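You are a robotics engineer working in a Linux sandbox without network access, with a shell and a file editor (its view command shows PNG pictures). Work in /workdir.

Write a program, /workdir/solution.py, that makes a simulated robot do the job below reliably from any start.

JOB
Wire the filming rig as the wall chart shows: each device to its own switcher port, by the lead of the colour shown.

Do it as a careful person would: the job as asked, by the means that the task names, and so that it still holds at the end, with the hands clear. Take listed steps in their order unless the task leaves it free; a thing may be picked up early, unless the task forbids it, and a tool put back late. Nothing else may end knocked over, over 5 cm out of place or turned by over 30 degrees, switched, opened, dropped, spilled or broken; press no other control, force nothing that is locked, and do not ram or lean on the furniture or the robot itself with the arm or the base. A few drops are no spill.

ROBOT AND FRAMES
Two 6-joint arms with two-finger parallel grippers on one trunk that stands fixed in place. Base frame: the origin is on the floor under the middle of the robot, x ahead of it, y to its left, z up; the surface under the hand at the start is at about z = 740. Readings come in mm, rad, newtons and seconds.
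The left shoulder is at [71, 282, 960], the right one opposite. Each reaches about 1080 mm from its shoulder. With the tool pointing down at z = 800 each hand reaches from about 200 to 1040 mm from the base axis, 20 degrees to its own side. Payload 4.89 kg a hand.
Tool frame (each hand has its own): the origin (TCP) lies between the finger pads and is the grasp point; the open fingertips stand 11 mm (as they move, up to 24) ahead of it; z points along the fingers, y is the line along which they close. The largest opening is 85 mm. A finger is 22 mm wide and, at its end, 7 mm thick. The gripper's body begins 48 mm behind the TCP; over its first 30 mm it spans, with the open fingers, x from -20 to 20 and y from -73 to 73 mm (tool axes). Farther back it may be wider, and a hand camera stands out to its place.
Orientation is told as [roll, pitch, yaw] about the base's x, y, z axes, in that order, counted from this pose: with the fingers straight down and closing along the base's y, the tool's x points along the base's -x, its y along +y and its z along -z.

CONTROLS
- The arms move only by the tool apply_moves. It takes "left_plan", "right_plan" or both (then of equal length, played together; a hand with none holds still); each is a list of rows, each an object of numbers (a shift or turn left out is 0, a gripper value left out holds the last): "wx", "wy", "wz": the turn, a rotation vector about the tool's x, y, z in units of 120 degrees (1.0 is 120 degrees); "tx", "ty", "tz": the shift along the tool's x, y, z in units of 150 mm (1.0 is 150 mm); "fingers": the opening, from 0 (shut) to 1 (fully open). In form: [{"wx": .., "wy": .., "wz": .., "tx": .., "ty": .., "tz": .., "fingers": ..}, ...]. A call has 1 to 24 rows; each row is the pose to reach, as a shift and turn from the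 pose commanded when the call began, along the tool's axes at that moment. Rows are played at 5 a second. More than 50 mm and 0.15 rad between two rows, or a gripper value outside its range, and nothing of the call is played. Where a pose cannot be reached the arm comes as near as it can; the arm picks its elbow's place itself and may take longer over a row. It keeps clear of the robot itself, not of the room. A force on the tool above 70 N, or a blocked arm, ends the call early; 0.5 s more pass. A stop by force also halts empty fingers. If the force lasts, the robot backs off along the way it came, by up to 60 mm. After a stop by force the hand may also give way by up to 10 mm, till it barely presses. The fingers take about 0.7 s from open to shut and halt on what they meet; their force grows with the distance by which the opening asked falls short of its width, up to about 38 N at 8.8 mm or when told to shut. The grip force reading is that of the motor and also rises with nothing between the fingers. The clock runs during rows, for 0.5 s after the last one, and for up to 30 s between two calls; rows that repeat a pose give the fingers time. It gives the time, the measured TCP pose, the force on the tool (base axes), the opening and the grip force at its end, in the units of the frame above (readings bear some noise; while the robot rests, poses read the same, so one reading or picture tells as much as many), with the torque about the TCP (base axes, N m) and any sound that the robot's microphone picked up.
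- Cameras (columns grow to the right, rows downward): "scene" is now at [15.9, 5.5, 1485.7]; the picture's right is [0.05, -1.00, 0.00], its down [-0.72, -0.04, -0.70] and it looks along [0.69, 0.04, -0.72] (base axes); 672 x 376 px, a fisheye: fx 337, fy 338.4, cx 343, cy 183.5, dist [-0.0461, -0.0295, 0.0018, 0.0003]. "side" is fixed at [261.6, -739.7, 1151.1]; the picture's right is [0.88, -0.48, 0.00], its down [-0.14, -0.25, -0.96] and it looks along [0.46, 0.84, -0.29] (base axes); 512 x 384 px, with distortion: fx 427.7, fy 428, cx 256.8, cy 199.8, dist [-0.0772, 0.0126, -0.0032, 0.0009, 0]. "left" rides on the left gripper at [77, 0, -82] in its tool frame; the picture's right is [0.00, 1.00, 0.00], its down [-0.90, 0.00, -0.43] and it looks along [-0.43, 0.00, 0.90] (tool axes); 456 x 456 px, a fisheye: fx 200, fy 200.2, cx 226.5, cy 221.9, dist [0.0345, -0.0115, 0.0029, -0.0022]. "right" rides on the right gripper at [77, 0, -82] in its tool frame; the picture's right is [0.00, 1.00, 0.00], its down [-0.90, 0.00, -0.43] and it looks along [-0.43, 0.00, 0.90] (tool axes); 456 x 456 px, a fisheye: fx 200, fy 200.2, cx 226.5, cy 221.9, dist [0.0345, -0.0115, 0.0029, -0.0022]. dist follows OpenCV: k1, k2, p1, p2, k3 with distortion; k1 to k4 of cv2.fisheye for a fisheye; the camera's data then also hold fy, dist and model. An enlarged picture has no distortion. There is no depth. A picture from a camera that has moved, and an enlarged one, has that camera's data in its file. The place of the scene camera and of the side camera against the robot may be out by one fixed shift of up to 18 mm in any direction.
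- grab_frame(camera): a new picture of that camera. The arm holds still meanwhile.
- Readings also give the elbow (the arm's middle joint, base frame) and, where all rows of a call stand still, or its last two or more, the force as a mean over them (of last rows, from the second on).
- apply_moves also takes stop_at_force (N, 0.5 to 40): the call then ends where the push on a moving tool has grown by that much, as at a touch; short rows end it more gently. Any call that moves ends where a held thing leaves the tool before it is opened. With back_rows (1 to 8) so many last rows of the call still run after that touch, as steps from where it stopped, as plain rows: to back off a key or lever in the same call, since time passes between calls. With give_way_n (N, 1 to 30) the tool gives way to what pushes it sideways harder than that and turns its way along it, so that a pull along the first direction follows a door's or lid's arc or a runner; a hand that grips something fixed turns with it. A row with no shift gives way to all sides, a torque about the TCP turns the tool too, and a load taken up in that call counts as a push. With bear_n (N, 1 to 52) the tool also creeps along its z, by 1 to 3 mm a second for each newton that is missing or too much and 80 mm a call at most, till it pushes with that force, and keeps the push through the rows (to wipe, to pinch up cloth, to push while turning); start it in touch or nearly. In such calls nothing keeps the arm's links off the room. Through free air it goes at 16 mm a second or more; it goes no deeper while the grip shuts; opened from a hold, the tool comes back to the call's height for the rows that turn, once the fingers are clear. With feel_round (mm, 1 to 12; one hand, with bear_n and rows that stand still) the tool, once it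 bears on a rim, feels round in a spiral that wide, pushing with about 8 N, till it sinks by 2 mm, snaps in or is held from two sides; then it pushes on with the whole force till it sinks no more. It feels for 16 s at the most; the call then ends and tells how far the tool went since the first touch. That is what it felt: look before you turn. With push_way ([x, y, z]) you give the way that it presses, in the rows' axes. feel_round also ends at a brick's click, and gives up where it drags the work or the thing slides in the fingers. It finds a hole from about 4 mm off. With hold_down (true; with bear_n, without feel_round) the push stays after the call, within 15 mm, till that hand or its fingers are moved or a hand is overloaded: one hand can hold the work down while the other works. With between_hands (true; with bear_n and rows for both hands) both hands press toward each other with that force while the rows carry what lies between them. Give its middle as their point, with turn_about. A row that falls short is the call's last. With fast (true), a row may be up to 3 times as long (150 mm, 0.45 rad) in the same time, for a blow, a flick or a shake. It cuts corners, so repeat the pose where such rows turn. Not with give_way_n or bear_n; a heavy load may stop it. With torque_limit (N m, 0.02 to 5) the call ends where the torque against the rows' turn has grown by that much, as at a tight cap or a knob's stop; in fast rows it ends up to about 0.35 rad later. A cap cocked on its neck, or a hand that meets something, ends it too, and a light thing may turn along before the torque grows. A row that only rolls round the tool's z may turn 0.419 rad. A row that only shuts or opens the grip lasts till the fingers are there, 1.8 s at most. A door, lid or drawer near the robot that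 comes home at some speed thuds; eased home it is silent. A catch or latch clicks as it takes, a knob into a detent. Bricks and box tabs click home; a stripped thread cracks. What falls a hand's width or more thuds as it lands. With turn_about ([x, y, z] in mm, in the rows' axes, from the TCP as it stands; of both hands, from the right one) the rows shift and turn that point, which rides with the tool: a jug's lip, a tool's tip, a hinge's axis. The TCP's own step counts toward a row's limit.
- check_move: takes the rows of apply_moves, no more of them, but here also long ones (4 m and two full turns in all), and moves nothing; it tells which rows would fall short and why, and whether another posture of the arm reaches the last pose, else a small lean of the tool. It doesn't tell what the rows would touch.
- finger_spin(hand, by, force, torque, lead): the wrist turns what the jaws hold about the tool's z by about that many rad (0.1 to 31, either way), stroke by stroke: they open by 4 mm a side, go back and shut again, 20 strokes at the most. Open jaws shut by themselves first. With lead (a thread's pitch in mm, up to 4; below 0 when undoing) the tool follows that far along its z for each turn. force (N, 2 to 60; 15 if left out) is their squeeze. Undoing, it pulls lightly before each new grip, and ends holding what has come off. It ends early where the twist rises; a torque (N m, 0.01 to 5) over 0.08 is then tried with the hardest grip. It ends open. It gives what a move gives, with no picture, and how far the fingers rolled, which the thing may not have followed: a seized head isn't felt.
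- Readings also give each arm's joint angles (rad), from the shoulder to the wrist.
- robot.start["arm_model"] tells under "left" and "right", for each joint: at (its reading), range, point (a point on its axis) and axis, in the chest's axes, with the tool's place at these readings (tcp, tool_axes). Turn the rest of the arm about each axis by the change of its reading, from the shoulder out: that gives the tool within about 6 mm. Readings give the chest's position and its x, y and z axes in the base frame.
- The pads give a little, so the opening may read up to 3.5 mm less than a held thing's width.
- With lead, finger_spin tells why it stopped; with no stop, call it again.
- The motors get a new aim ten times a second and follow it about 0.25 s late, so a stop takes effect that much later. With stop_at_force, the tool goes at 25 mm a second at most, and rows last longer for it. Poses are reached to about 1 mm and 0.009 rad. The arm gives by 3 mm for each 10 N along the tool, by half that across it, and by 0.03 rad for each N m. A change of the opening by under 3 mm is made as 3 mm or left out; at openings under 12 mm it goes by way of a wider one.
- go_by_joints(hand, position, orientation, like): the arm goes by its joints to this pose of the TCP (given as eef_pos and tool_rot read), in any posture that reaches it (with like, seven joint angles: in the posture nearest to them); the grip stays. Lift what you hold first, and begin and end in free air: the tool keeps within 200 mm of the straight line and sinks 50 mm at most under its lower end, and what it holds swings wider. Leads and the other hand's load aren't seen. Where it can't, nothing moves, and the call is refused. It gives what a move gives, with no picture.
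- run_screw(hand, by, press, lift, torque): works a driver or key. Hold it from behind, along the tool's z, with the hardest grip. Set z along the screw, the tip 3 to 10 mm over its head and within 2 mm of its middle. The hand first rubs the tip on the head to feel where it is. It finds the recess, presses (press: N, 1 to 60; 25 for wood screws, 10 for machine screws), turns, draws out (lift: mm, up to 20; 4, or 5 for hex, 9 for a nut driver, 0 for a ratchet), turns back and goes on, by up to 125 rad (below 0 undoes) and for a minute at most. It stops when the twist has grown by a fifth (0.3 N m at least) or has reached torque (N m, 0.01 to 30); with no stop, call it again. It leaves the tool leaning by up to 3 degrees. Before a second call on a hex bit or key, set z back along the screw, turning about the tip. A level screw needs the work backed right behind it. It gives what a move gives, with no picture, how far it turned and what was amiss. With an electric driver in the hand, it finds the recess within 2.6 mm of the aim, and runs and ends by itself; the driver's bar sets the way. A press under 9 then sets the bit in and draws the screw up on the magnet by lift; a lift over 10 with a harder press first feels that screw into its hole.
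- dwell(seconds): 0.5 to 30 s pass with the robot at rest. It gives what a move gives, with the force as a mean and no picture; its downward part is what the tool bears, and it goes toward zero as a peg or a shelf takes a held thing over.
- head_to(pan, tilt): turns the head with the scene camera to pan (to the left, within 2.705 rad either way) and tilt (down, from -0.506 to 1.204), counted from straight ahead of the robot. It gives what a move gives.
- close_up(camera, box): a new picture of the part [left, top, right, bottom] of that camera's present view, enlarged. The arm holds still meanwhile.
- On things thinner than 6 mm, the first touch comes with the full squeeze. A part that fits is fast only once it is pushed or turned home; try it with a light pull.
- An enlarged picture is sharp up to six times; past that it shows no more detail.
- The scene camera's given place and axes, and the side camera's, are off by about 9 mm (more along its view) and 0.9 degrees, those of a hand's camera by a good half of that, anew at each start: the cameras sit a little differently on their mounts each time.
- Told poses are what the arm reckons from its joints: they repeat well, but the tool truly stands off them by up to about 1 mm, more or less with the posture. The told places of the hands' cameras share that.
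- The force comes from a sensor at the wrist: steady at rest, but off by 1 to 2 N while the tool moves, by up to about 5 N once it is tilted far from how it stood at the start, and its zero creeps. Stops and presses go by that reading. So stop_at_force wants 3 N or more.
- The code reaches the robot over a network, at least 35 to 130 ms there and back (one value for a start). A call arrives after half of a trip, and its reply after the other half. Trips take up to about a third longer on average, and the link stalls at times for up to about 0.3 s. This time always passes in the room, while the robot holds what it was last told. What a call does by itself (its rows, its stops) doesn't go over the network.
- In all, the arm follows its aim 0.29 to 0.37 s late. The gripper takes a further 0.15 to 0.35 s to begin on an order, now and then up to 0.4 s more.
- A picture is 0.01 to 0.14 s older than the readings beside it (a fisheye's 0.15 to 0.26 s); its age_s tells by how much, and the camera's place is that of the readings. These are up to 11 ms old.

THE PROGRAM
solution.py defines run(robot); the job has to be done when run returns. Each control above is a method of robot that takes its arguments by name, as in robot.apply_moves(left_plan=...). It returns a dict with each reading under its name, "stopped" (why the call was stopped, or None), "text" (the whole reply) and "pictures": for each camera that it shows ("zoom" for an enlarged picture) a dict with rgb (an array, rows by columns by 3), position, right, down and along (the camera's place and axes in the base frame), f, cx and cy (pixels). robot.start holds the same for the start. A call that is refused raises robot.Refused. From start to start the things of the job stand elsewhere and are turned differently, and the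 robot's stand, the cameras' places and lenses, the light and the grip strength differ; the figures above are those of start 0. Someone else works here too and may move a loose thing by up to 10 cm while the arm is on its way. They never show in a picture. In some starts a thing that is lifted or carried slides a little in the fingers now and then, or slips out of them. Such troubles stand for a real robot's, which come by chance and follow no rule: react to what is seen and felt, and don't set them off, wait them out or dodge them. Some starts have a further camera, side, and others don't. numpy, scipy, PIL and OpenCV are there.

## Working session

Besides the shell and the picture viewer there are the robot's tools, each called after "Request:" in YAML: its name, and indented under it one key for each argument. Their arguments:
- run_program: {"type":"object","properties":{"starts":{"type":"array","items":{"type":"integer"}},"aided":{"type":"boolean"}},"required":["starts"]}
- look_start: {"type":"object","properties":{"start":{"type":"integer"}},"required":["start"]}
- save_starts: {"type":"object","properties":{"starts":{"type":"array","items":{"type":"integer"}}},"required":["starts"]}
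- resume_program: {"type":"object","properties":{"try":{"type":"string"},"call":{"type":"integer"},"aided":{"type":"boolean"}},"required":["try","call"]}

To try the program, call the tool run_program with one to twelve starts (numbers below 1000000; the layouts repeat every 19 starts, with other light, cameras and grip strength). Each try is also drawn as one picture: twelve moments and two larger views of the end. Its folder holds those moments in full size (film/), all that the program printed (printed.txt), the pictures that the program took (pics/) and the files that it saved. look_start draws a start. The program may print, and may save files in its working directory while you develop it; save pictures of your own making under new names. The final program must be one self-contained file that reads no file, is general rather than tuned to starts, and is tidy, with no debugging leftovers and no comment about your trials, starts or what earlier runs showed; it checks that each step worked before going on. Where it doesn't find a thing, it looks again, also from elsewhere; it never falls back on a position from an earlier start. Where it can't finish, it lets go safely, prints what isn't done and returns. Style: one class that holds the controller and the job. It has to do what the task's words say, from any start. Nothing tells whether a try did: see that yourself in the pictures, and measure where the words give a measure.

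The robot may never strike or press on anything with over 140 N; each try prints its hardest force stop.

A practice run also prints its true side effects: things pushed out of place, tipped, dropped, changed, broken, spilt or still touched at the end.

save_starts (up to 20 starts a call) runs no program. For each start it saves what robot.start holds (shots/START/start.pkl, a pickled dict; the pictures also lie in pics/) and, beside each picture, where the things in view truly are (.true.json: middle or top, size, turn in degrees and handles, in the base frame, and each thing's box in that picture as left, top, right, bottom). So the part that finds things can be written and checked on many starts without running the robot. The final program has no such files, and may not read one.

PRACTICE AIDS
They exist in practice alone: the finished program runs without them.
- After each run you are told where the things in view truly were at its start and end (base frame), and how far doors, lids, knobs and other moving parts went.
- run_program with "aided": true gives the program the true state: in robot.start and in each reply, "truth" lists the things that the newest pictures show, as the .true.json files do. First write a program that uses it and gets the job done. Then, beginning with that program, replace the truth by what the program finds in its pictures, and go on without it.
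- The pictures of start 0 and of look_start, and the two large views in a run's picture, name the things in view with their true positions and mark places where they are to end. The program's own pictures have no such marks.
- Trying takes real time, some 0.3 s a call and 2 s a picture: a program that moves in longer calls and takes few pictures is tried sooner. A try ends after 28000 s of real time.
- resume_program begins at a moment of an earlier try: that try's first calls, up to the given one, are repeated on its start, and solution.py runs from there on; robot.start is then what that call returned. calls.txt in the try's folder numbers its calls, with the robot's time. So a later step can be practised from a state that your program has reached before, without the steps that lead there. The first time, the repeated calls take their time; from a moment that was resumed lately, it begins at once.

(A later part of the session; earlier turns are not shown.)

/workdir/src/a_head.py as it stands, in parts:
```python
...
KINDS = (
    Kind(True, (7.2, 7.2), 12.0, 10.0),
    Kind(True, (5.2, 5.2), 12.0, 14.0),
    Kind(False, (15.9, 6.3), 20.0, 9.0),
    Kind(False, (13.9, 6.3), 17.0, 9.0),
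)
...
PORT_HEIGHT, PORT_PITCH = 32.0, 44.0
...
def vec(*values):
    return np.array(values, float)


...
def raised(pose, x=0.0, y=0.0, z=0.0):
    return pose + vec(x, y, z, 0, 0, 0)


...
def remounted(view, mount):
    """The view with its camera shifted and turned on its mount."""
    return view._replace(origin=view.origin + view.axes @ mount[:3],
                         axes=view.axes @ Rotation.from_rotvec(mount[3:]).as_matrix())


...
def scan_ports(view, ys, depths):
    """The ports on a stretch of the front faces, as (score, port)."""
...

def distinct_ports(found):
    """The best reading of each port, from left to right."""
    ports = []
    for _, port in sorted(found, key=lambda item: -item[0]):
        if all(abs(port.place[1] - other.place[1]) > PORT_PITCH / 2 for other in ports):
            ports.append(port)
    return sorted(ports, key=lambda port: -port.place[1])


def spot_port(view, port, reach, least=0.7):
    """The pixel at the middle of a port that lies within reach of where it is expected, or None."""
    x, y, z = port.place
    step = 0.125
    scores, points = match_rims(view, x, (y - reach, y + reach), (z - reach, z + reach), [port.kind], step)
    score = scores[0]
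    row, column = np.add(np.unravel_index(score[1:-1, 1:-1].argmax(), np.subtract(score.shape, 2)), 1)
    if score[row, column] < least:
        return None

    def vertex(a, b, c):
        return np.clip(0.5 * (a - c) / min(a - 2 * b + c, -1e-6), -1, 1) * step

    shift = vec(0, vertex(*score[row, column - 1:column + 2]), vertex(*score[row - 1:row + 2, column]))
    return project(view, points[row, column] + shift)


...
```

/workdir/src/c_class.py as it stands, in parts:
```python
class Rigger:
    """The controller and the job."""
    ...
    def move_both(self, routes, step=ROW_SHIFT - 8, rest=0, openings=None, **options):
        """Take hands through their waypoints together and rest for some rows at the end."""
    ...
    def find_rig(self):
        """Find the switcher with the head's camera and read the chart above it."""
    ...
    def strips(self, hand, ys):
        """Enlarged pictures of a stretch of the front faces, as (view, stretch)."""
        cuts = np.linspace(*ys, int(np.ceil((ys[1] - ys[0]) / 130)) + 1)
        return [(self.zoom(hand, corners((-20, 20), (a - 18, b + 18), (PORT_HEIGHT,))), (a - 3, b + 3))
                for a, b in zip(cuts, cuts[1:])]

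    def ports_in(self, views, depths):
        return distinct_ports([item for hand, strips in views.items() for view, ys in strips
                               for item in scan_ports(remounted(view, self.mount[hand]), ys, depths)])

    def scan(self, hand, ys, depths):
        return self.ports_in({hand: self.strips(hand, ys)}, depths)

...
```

```bash
cd /workdir && cat src/c_class.py src/z_dev.py src/x_exp.py; cat mont.py; ls runs/008_start1 runs/008_start1/pics; cat runs/008_start1/printed.txt
```

```text
class Rigger:
    """The controller and the job."""

    def __init__(self, robot):
        self.robot = robot
        self.state = robot.start
        self.origin, self.heading = vec(0, 0, SURFACE), np.eye(3)
        self.mount = {name: np.zeros(6) for name in HANDS + ("scene",)}
        self.lens = {name: self.lens_of(name, robot.start) for name in self.mount}
        self.ports = {}

    # Readings and moves

    def rebase(self, place, yaw):
        self.origin = self.origin + self.heading @ place
        self.heading = self.heading @ turn(yaw=yaw)

    def to_rig(self, point):
        return (np.array(point) - self.origin) @ self.heading

    def pose(self, hand):
        axes = self.heading.T @ turn(*self.state[hand + "_tool_rot"]) @ TOOL_DOWN
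        return tool_pose(self.to_rig(self.state[hand + "_eef_pos"]), axes)

    def force(self, hand):
        return np.array(self.state[hand + "_force"]) @ self.heading

    def opening(self, hand):
        return self.state[hand + "_gripper_width"]

    def play(self, paths, openings=None, **options):
        """Play poses for one or both hands, as steps from where they stand; tells why they stopped."""
        plans = {}
        for hand, path in paths.items():
            start = self.pose(hand)
            axes = tool_axes(start)
            rows = []
            for pose in path:
                shift = (pose[:3] - start[:3]) @ axes / 150
                spin = Rotation.from_matrix(axes.T @ tool_axes(pose)).as_rotvec() / np.radians(120)
                rows.append(dict(zip(("tx", "ty", "tz", "wx", "wy", "wz"), np.r_[shift, spin].tolist())))
                if openings and hand in openings:
                    rows[-1]["fingers"] = float(np.clip(openings[hand] / FULL_OPENING, 0, 1))
            plans[hand + "_plan"] = rows
        self.state = self.robot.apply_moves(**plans, **options)
        return self.state["stopped"]

    def path(self, hand, waypoints, step):
        poses, last = [], self.pose(hand)
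        for pose in waypoints:
            count = max(np.linalg.norm(pose[:3] - last[:3]) / step, np.linalg.norm(pose[3:] - last[3:]) / ROW_TURN)
            poses += list(np.linspace(last, pose, max(int(np.ceil(count)), 1) + 1)[1:])
            last = pose
        return poses

    def move_both(self, routes, step=ROW_SHIFT - 8, rest=0, openings=None, **options):
        """Take hands through their waypoints together and rest for some rows at the end."""
        paths = {hand: self.path(hand, waypoints, step) for hand, waypoints in routes.items()}
        count = max(map(len, paths.values())) + rest
        paths = {hand: path + path[-1:] * (count - len(path)) for hand, path in paths.items()}
        size = int(np.ceil(count / np.ceil(count / MAX_ROWS)))
        for first in range(0, count, size):
            parts = {hand: path[first:first + size] for hand, path in paths.items()}
            stopped = self.play(parts, openings, **options)
            if stopped:
                return stopped
        return None

    def move(self, hand, *waypoints, opening=None, **options):
        openings = None if opening is None else {hand: opening}
        return self.move_both({hand: waypoints}, openings=openings, **options)

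    def grip(self, hand, opening):
        self.play({hand: [self.pose(hand)]}, {hand: opening})
        return self.opening(hand)

    # Pictures

    def lens_of(self, camera, reply):
        """A camera's data, with its place and axes told against what carries it."""
        data = reply["pictures"][camera]
        place, axes = self.carrier(camera)
        view = np.column_stack([data["right"], data["down"], data["along"]])
        return dict(data, place=(data["position"] - place) @ axes, axes=axes.T @ view)

    def carrier(self, camera):
        if camera == "scene":
            return np.zeros(3), np.eye(3)
        return np.array(self.state[camera + "_eef_pos"]), turn(*self.state[camera + "_tool_rot"]) @ TOOL_DOWN

    def zoom(self, camera, points):
        """An enlarged picture that shows the points, with its camera's place as told."""
        lens = self.lens[camera]
        place, axes = self.carrier(camera)
        local = ((self.origin + points @ self.heading.T - place) @ axes - lens["place"]) @ lens["axes"]
        radius = np.maximum(np.hypot(local[:, 0], local[:, 1]), 1e-6)
        angle = np.arctan2(radius, local[:, 2])
        angle *= np.polyval(np.r_[lens["dist"][3::-1], 1], angle ** 2)
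        pixels = vec(lens["cx"], lens["cy"]) + lens["f"] * local[:, :2] * (angle / radius)[:, None]
        size = vec(*lens["rgb"].shape[1::-1])
        low = np.clip(pixels.min(0), 0, size - 40)
        high = np.clip(pixels.max(0), low + 40, size)
        data = self.robot.close_up(camera=camera, box=[int(v) for v in np.r_[low, high]])["pictures"]["zoom"]
        axes = self.heading.T @ np.column_stack([data["right"], data["down"], data["along"]])
        return View(np.ascontiguousarray(data["rgb"]), self.to_rig(data["position"]), axes, data["f"],
                    vec(data["cx"], data["cy"]))

    def look(self, camera, points):
        return remounted(self.zoom(camera, points), self.mount[camera])

    def turn_head(self, pan, tilt):
        self.state = self.robot.head_to(pan=pan, tilt=tilt)
        self.lens["scene"] = self.lens_of("scene", self.robot.grab_frame(camera="scene"))

    # Getting to know the rig

    def rest_pose(self, hand):
        """A pose beside the bench, clear of the other arm and of the head's view."""
        place = self.to_rig(vec(470, 520 if hand == "left" else -520, SURFACE + 290))
        return np.r_[place, 0, 0, 0]

    def find_rig(self):
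        """Find the switcher with the head's camera and read the chart above it."""
        self.move_both({hand: [self.rest_pose(hand)] for hand in HANDS}, openings=dict.fromkeys(HANDS, FULL_OPENING))
        looks = ((0.0, 0.55), (0.25, 0.65), (-0.25, 0.65), (0.0, 0.35))
        for pan, tilt in looks:
            self.turn_head(pan, tilt)
            found = find_switcher(self.look("scene", corners((650, 1050), (-380, 480), (BUTTON_HEIGHT,))))
            if found:
                break
        else:
            raise Setback("the switcher was not found")
        self.rebase(*found)
        wall = 290.0
        for pan, tilt in looks:
            colours = read_chart(self.look("scene", corners((wall,), (-380, 380), (180, 680))), wall)
            if colours:
                return colours
            self.turn_head(pan, tilt - 0.2)
        raise Setback("the chart could not be read")

    def survey_ports(self, colours):
        """Find all ports and pair each device's with the switcher's, in the chart's order."""
        for back, lean in ((0, 0.5), (25, 0.6), (-15, 0.45)):
            stance = vec(-92 - back, 0, 135, 0, -lean, 0)
            self.move_both({"left": [stance], "right": [raised(stance, y=-300)]}, rest=1)
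            row = self.scan("left", (-130, 130), np.arange(-42, 43, 7))
            if len(row) == len(colours):
                break
        else:
            raise Setback("the switcher's ports were not found")
        across = row[0].place - row[-1].place
        self.rebase(np.mean([port.place for port in row], 0) * vec(1, 1, 0), np.arctan2(-across[0], across[1]))
        for back, lean in ((0, 0.5), (25, 0.6), (-15, 0.45)):
            stance = vec(-80 - back, 0, 125, 0, -lean, 0)
            self.move_both({"left": [raised(stance, y=130)], "right": [raised(stance, y=-290)]}, rest=1)
            views = {"left": self.strips("left", (-115, 370)), "right": self.strips("right", (-450, -125))}
            ports = self.ports_in(views, np.arange(-18, 19, 6))
            if len(ports) == 2 * len(colours):
                break
        else:
            raise Setback("not all ports were found")
        self.calibrate({"left": ports[2], "right": ports[-2]})
        ports = self.ports_in(views, np.arange(-12, 13, 6))
        slope, offset = np.polyfit([port.place[1] for port in ports], [port.place[0] for port in ports], 1)
        self.rebase(vec(offset, 0, 0), -np.arctan(slope))
        ports = [Port((port.place - vec(offset, 0, 0)) @ turn(yaw=-np.arctan(slope)), port.kind) for port in ports]
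        own = [port for port in ports if abs(port.place[1]) < 2.5 * PORT_PITCH]
        devices = [port for port in ports if abs(port.place[1]) >= 2.5 * PORT_PITCH]
        if len(own) != len(colours) or [port.kind for port in own] != [port.kind for port in devices]:
            raise Setback("the devices' ports do not match the switcher's")
        self.ports = {colour: sorted(pair, key=lambda port: -port.place[1])
                      for colour, pair in zip(colours, zip(own, devices))}

    def strips(self, hand, ys):
        """Enlarged pictures of a stretch of the front faces, as (view, stretch)."""
        cuts = np.linspace(*ys, int(np.ceil((ys[1] - ys[0]) / 130)) + 1)
        return [(self.zoom(hand, corners((-20, 20), (a - 18, b + 18), (PORT_HEIGHT,))), (a - 3, b + 3))
                for a, b in zip(cuts, cuts[1:])]

    def ports_in(self, views, depths):
        return distinct_ports([item for hand, strips in views.items() for view, ys in strips
                               for item in scan_ports(remounted(view, self.mount[hand]), ys, depths)])

    def scan(self, hand, ys, depths):
        return self.ports_in({hand: self.strips(hand, ys)}, depths)

    def calibrate(self, targets):
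        """Measure how the hands' cameras sit on their mounts by looking at a port from all round."""
        stances = ((-75, 0, 35, 0, -0.5, 0), (-65, 40, 50, 0, -0.2, -0.7), (-70, 0, 60, 0.35, -0.2, 0),
                   (-60, 0, 45, 0, 0, 0), (-70, 0, 60, -0.35, -0.2, 0), (-65, -40, 50, 0, -0.2, 0.7),
                   (-110, 0, 55, 0, -0.2, 0), (-75, 0, 70, 0, 0.1, 0))
        sightings = {hand: [] for hand in targets}
        misfits = dict.fromkeys(targets, np.inf)
        for stance in stances:
            self.move_both({hand: [raised(vec(*stance), *port.place)] for hand, port in targets.items()}, rest=2)
            for hand, port in targets.items():
                view = self.zoom(hand, port.place + corners((0,), (-30, 30), (-20, 20)))
                pixel = spot_port(remounted(view, self.mount[hand]), port, 11)
                if pixel is not None:
                    sightings[hand].append((view, pixel))
                    self.mount[hand], place, misfits[hand] = fit_mount(sightings[hand], port.place)
                    targets[hand] = port._replace(place=place)
                dbg("calib", hand, pixel, self.mount[hand], targets[hand].place, misfits[hand])
        if min(map(len, sightings.values())) < 5 or max(misfits.values()) > 4:
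            raise Setback("the hands' cameras could not be calibrated")


import pickle, time, os
np.set_printoptions(precision=3, suppress=True, linewidth=200)
_R = []
def dbg(*a):
    print("[%d %.0fs]" % (_R[0].n, _R[0].t) if _R else "", *[np.round(x, 3) if isinstance(x, (float, np.floating)) else x for x in a], flush=True)
def keep(name, obj):
    os.makedirs("keep", exist_ok=True)
    pickle.dump(plain(obj), open("keep/%03d_%s.pkl" % (_R[0].n, name), "wb"))
def plain(o):
    if isinstance(o, dict): return {k: plain(v) for k, v in o.items()}
    if isinstance(o, (list, tuple)): return [plain(v) for v in o]
    return o
class Rec:
    def __init__(s, robot):
        s.r = robot; s.start = robot.start; s.Refused = robot.Refused; s.n = 0; s.t = 0; _R.append(s)
        s.f = open("log.pkl", "wb"); pickle.dump(("start", {}, robot.start), s.f); s.truth = robot.start.get("truth")
    def __getattr__(s, name):
        def call(**kw):
            r = getattr(s.r, name)(**kw); s.n += 1; s.t = r.get("time_s", s.t); s.truth = r.get("truth", s.truth)
            pickle.dump((name, kw, r), s.f); s.f.flush()
            if r.get("stopped") or r.get("heard"): dbg("  >", name, (r.get("stopped") or "")[:110], r.get("heard") or "")
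            return r
        return call
def run(robot):
    t=time.time()
    g=Rigger(Rec(robot)); 
    cols=g.find_rig(); dbg(cols,g.origin,g.heading[1,0])
    g.survey_ports(cols); dbg('RIG',g.origin,g.heading[1,0])
    for c,p in g.ports.items(): dbg(c,p[0].place,p[1].place,KINDS.index(p[0].kind))
    g.move_both({'left':[vec(-110,130,200,0,0,0),vec(-110,-30,340,0,0,0)],'right':[raised(g.pose('right'),z=80),g.rest_pose('right')]},rest=1)
    keep('over',[g.look('left',corners((-330,0),(a,a+320),(0,))) for a in(-470,-160,150)]+[g.origin,g.heading])
    for t_ in robot.start['truth']:
        if 'plug' in t_['name'] and t_['centre'][1]>g.origin[1]-30:
            c=g.to_rig(t_['centre']); az=np.radians(t_['yaw']+90)-g.heading[1,0]; d=vec(np.cos(az),np.sin(az),0)
            if c[0]>-75: continue
            g.move('left',np.r_[c-d*15+vec(0,0,70),0,-.21,az],rest=2,opening=60)
            keep('hover',[t_['name'],c,az,g.look('left',c+corners((-40,40),(-40,40),(0,)))])
    dbg(time.time()-t)
import sys, cv2, numpy as np
def mont(ims, cols, out, size=None):
    if size: ims=[cv2.resize(i,size,interpolation=cv2.INTER_AREA if i.shape[1]>size[0] else cv2.INTER_CUBIC) for i in ims]
    h=max(i.shape[0] for i in ims); w=max(i.shape[1] for i in ims)
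    rows=(len(ims)+cols-1)//cols
    M=np.zeros((rows*h,cols*w,3),np.uint8)
    for k,i in enumerate(ims):
        if i.ndim==2: i=cv2.cvtColor(i,cv2.COLOR_GRAY2BGR)
        M[k//cols*h:k//cols*h+i.shape[0],k%cols*w:k%cols*w+i.shape[1]]=i
    cv2.imwrite(out,M)
if __name__=='__main__':
    mont([cv2.imread(f) for f in sys.argv[3:]],int(sys.argv[2]),sys.argv[1])
runs/008_start1:
calls.txt
film
film.png
log.pkl
pics
printed.txt
solution.py

runs/008_start1/pics:
000_left.json
000_left.png
000_right.json
000_right.png
000_scene.json
000_scene.png
000_side.json
000_side.png
003_scene.json
003_scene.png
004_zoom.json
004_zoom.png
005_zoom.json
005_zoom.png
007_zoom.json
007_zoom.png
008_zoom.json
008_zoom.png
011_zoom.json
011_zoom.png
012_zoom.json
012_zoom.png
014_zoom.json
014_zoom.png
015_zoom.json
015_zoom.png
[5 4s] ['red', 'blue', 'green', 'white', 'yellow'] [847. -10. 740.] 0.0
Traceback (most recent call last):
  File "solution.py", line 454, in run
    g.survey_ports(cols); dbg('RIG',g.origin,g.heading[1,0])
    ~~~~~~~~~~~~~~^^^^^^
  File "solution.py", line 369, in survey_ports
    raise Setback("the switcher's ports were not found")
<run_path>.Setback: the switcher's ports were not found
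```

```bash
cd /workdir && python mont.py v/m.png 3 runs/008_start1/pics/0{07,08,11}_zoom.png runs/008_start7/pics/0{07,08,11}_zoom.png && python -c "
import cv2; print(cv2.imread('v/m.png').shape)"; cat runs/008_start1/calls.txt | cut -c1-150
```

```text
(912, 1368, 3)
1 2.6 s apply_moves
2 4.0 s head_to
3 4.1 s grab_frame
4 4.3 s close_up
5 4.5 s close_up
6 8.8 s apply_moves
7 8.9 s close_up
8 9.1 s close_up
9 10.8 s apply_moves
10 11.0 s close_up
11 11.1 s close_up
12 13.1 s apply_moves
13 13.2 s close_up
14 13.4 s close_up
```

View /workdir/v/m.png

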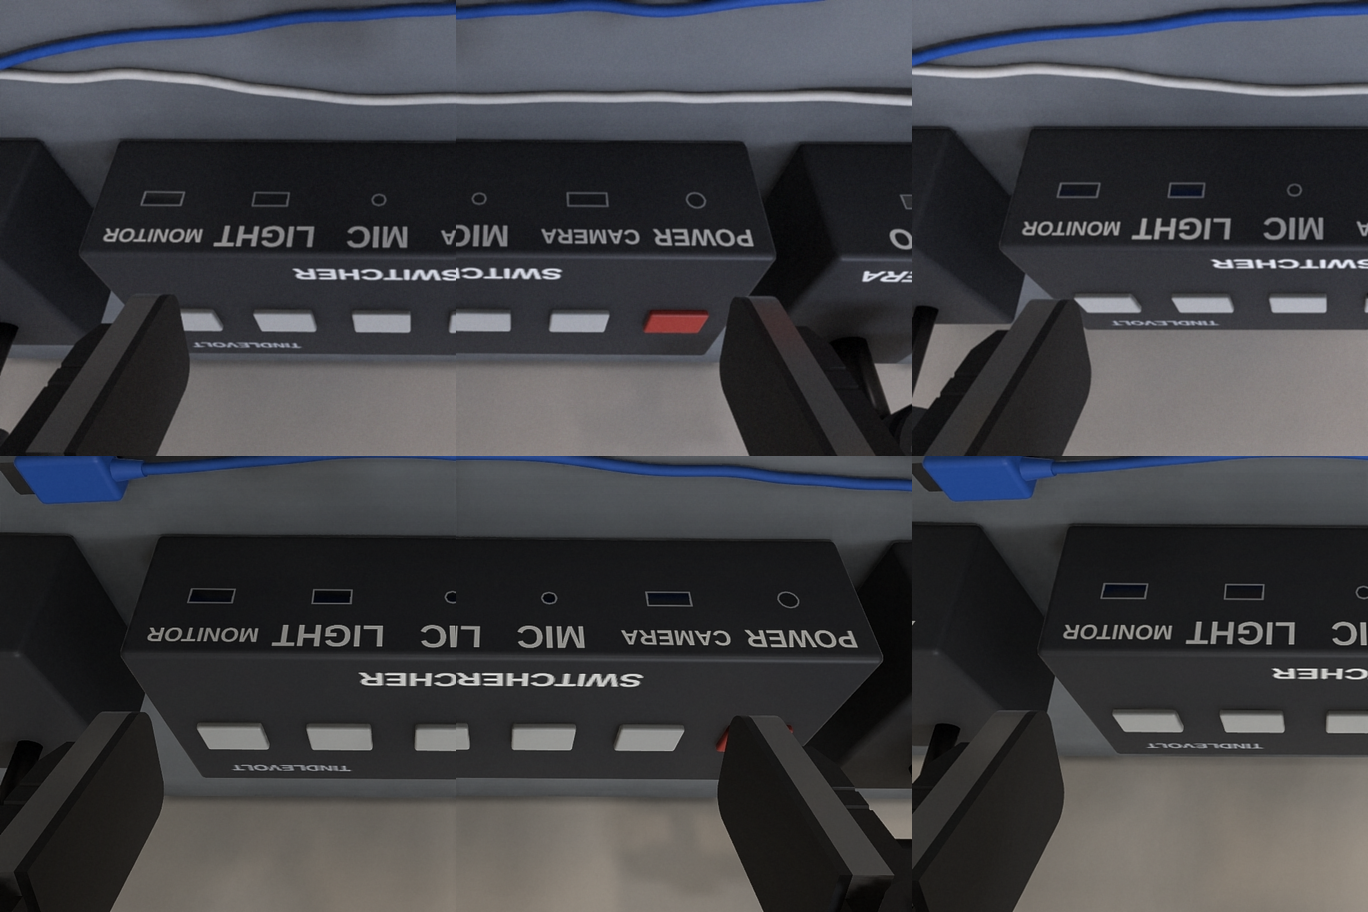

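```bash
cd /workdir && cat > replay.py <<'EOF'
import pickle, numpy as np
def load(p):
    f=open(p,'rb'); L=[]
    while True:
        try: L.append(pickle.load(f))
        except EOFError: return L
class Replay:
    class Refused(Exception): pass
    def __init__(s,p):
        s.L=load(p); s.start=s.L[0][2]; s.i=0
    def __getattr__(s,name):
        def call(**kw):
            s.i+=1
            n,k,r=s.L[s.i]
            assert n==name,(s.i,n,name)
            return r
        return call
EOF
cat > t1.py <<'EOF'
import time
exec(open('src/a_head.py').read()+open('src/c_class.py').read())
from replay import *
np.set_printoptions(precision=2,suppress=True)
for st in (1,7):
    g=Rigger(Replay(f'runs/008_start{st}/log.pkl'))
    g.find_rig()
    stance = vec(-92 , 0, 135, 0, -.5, 0)
    g.move_both({"left": [stance], "right": [raised(stance, y=-300)]}, rest=1)
    t=time.time()
    S=g.strips('left',(-130,130))
    F=[]
    for v,ys in S:
        F+=scan_ports(v,ys,np.arange(-42,43,7))
    print(time.time()-t)
    for s,p in sorted(F,key=lambda a:-a[0])[:30]: print(round(s,2),p.place,KINDS.index(p.kind))
    print([ (p.place,KINDS.index(p.kind)) for p in distinct_ports(F)])
EOF
python t1.py
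```

```text
0.4590568542480469
0.97 [  6.4  -11.77  32.  ] 1
0.97 [ 6.4  75.36 32.  ] 0
0.96 [ 5.8 31.8 32. ] 2
0.95 [  6.32 -11.81  32.  ] 1
0.95 [  6.46 -11.73  32.  ] 1
0.95 [ 6.47 75.48 32.  ] 0
0.95 [  6.1  -55.16  32.  ] 3
0.94 [  5.8  -98.22  32.  ] 2
0.92 [ 6.32 75.44 32.  ] 0
0.89 [  34.66 -101.45   32.  ] 1
0.89 [35.81 95.51 32.  ] 0
0.89 [  34.66 -123.42   32.  ] 1
0.89 [  34.51 -123.25   32.  ] 1
0.88 [  34.86 -101.6    32.  ] 1
0.88 [  6.02 -55.05  32.  ] 3
0.87 [  34.8  -101.65   32.  ] 1
0.86 [ 6.01 31.87 32.  ] 2
0.85 [  34.47 -123.4    32.  ] 1
0.85 [36.03 95.59 32.  ] 0
0.85 [  5.71 -98.16  32.  ] 2
0.8 [  6.47 -55.15  32.  ] 3
0.78 [35.91 95.53 32.  ] 0
0.77 [ 38.52 105.06  32.  ] 1
0.73 [ 38.48 105.09  32.  ] 1
0.73 [35.56 54.27 32.  ] 1
0.72 [ 6.47 31.87 32.  ] 2
[(array([ 38.52, 105.06,  32.  ]), 1), (array([ 6.4 , 75.36, 32.  ]), 0), (array([ 5.8, 31.8, 32. ]), 2), (array([  6.4 , -11.77,  32.  ]), 1), (array([  6.1 , -55.16,  32.  ]), 3), (array([  5.8 , -98.22,  32.  ]), 2), (array([  34.66, -123.42,   32.  ]), 1)]
0.47712087631225586
0.94 [-31.27 -27.08  32.  ] 3
0.94 [-31.76 -69.45  32.  ] 2
0.94 [-31.02  15.33  32.  ] 1
0.92 [-29.77 100.37  32.  ] 0
0.91 [ -7.86 -68.7   32.  ] 1
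0.9 [-30.52  57.75  32.  ] 2
0.89 [-30.96  15.33  32.  ] 1
0.89 [ -8.14 -90.07  32.  ] 1
0.86 [ -7.99 -68.78  32.  ] 1
0.86 [ -8.29 -90.1   32.  ] 1
0.83 [ -5.49 123.55  32.  ] 0
0.8 [-31.22 -27.04  32.  ] 3
0.79 [-29.91 100.33  32.  ] 0
0.79 [-31.73 -69.36  32.  ] 2
0.75 [ -5.24 123.89  32.  ] 0
0.74 [-30.44  57.9   32.  ] 3
[(array([ -5.49, 123.55,  32.  ]), 0), (array([-29.77, 100.37,  32.  ]), 0), (array([-30.52,  57.75,  32.  ]), 2), (array([-31.02,  15.33,  32.  ]), 1), (array([-31.27, -27.08,  32.  ]), 3), (array([-31.76, -69.45,  32.  ]), 2)]
```

```bash
cd /workdir && python - <<'EOF'
s=open('src/a_head.py').read()
a=s.index('def distinct_ports'); b=s.index('def spot_port')
s=s[:a]+'''def row_of_ports(found):
    """The best straight row among scored ports, from left to right; lettering does not line up so."""
    found = sorted(found, key=lambda item: -item[0])
    best = (0, [])
    for _, anchor in found[:8]:
        for slope in np.arange(-0.3, 0.31, 0.015):
            total, row = 0, []
            for score, port in found:
                x, y, _ = port.place - anchor.place
                if abs(x - slope * y) < 6 and all(abs(port.place[1] - p.place[1]) > PORT_PITCH / 2 for p in row):
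                    total, row = total + score ** 2, row + [port]
            best = max(best, (total, row), key=lambda item: item[0])
    return sorted(best[1], key=lambda port: -port.place[1])


'''+s[b:]
open('src/a_head.py','w').write(s)
s=open('src/c_class.py').read()
a=s.index('    def ports_in'); b=s.index('    def scan(')
s=s[:a]+'''    def ports_in(self, views, depths):
        return [port for hand, strips in views.items() for port in row_of_ports(
            [item for view, ys in strips for item in scan_ports(remounted(view, self.mount[hand]), ys, depths)])]

'''+s[b:]
open('src/c_class.py','w').write(s)
EOF
sed -i 's/distinct_ports/row_of_ports/; /for s,p in sorted/d' t1.py && python t1.py && cat src/a_head.py src/c_class.py src/z_dev.py src/x_exp.py > solution.py
```

```text
0.4734513759613037
[(array([ 6.4 , 75.36, 32.  ]), 0), (array([ 5.8, 31.8, 32. ]), 2), (array([  6.4 , -11.77,  32.  ]), 1), (array([  6.1 , -55.16,  32.  ]), 3), (array([  5.8 , -98.22,  32.  ]), 2)]
0.44165515899658203
[(array([-29.77, 100.37,  32.  ]), 0), (array([-30.52,  57.75,  32.  ]), 2), (array([-31.02,  15.33,  32.  ]), 1), (array([-31.27, -27.08,  32.  ]), 3), (array([-31.76, -69.45,  32.  ]), 2)]
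```

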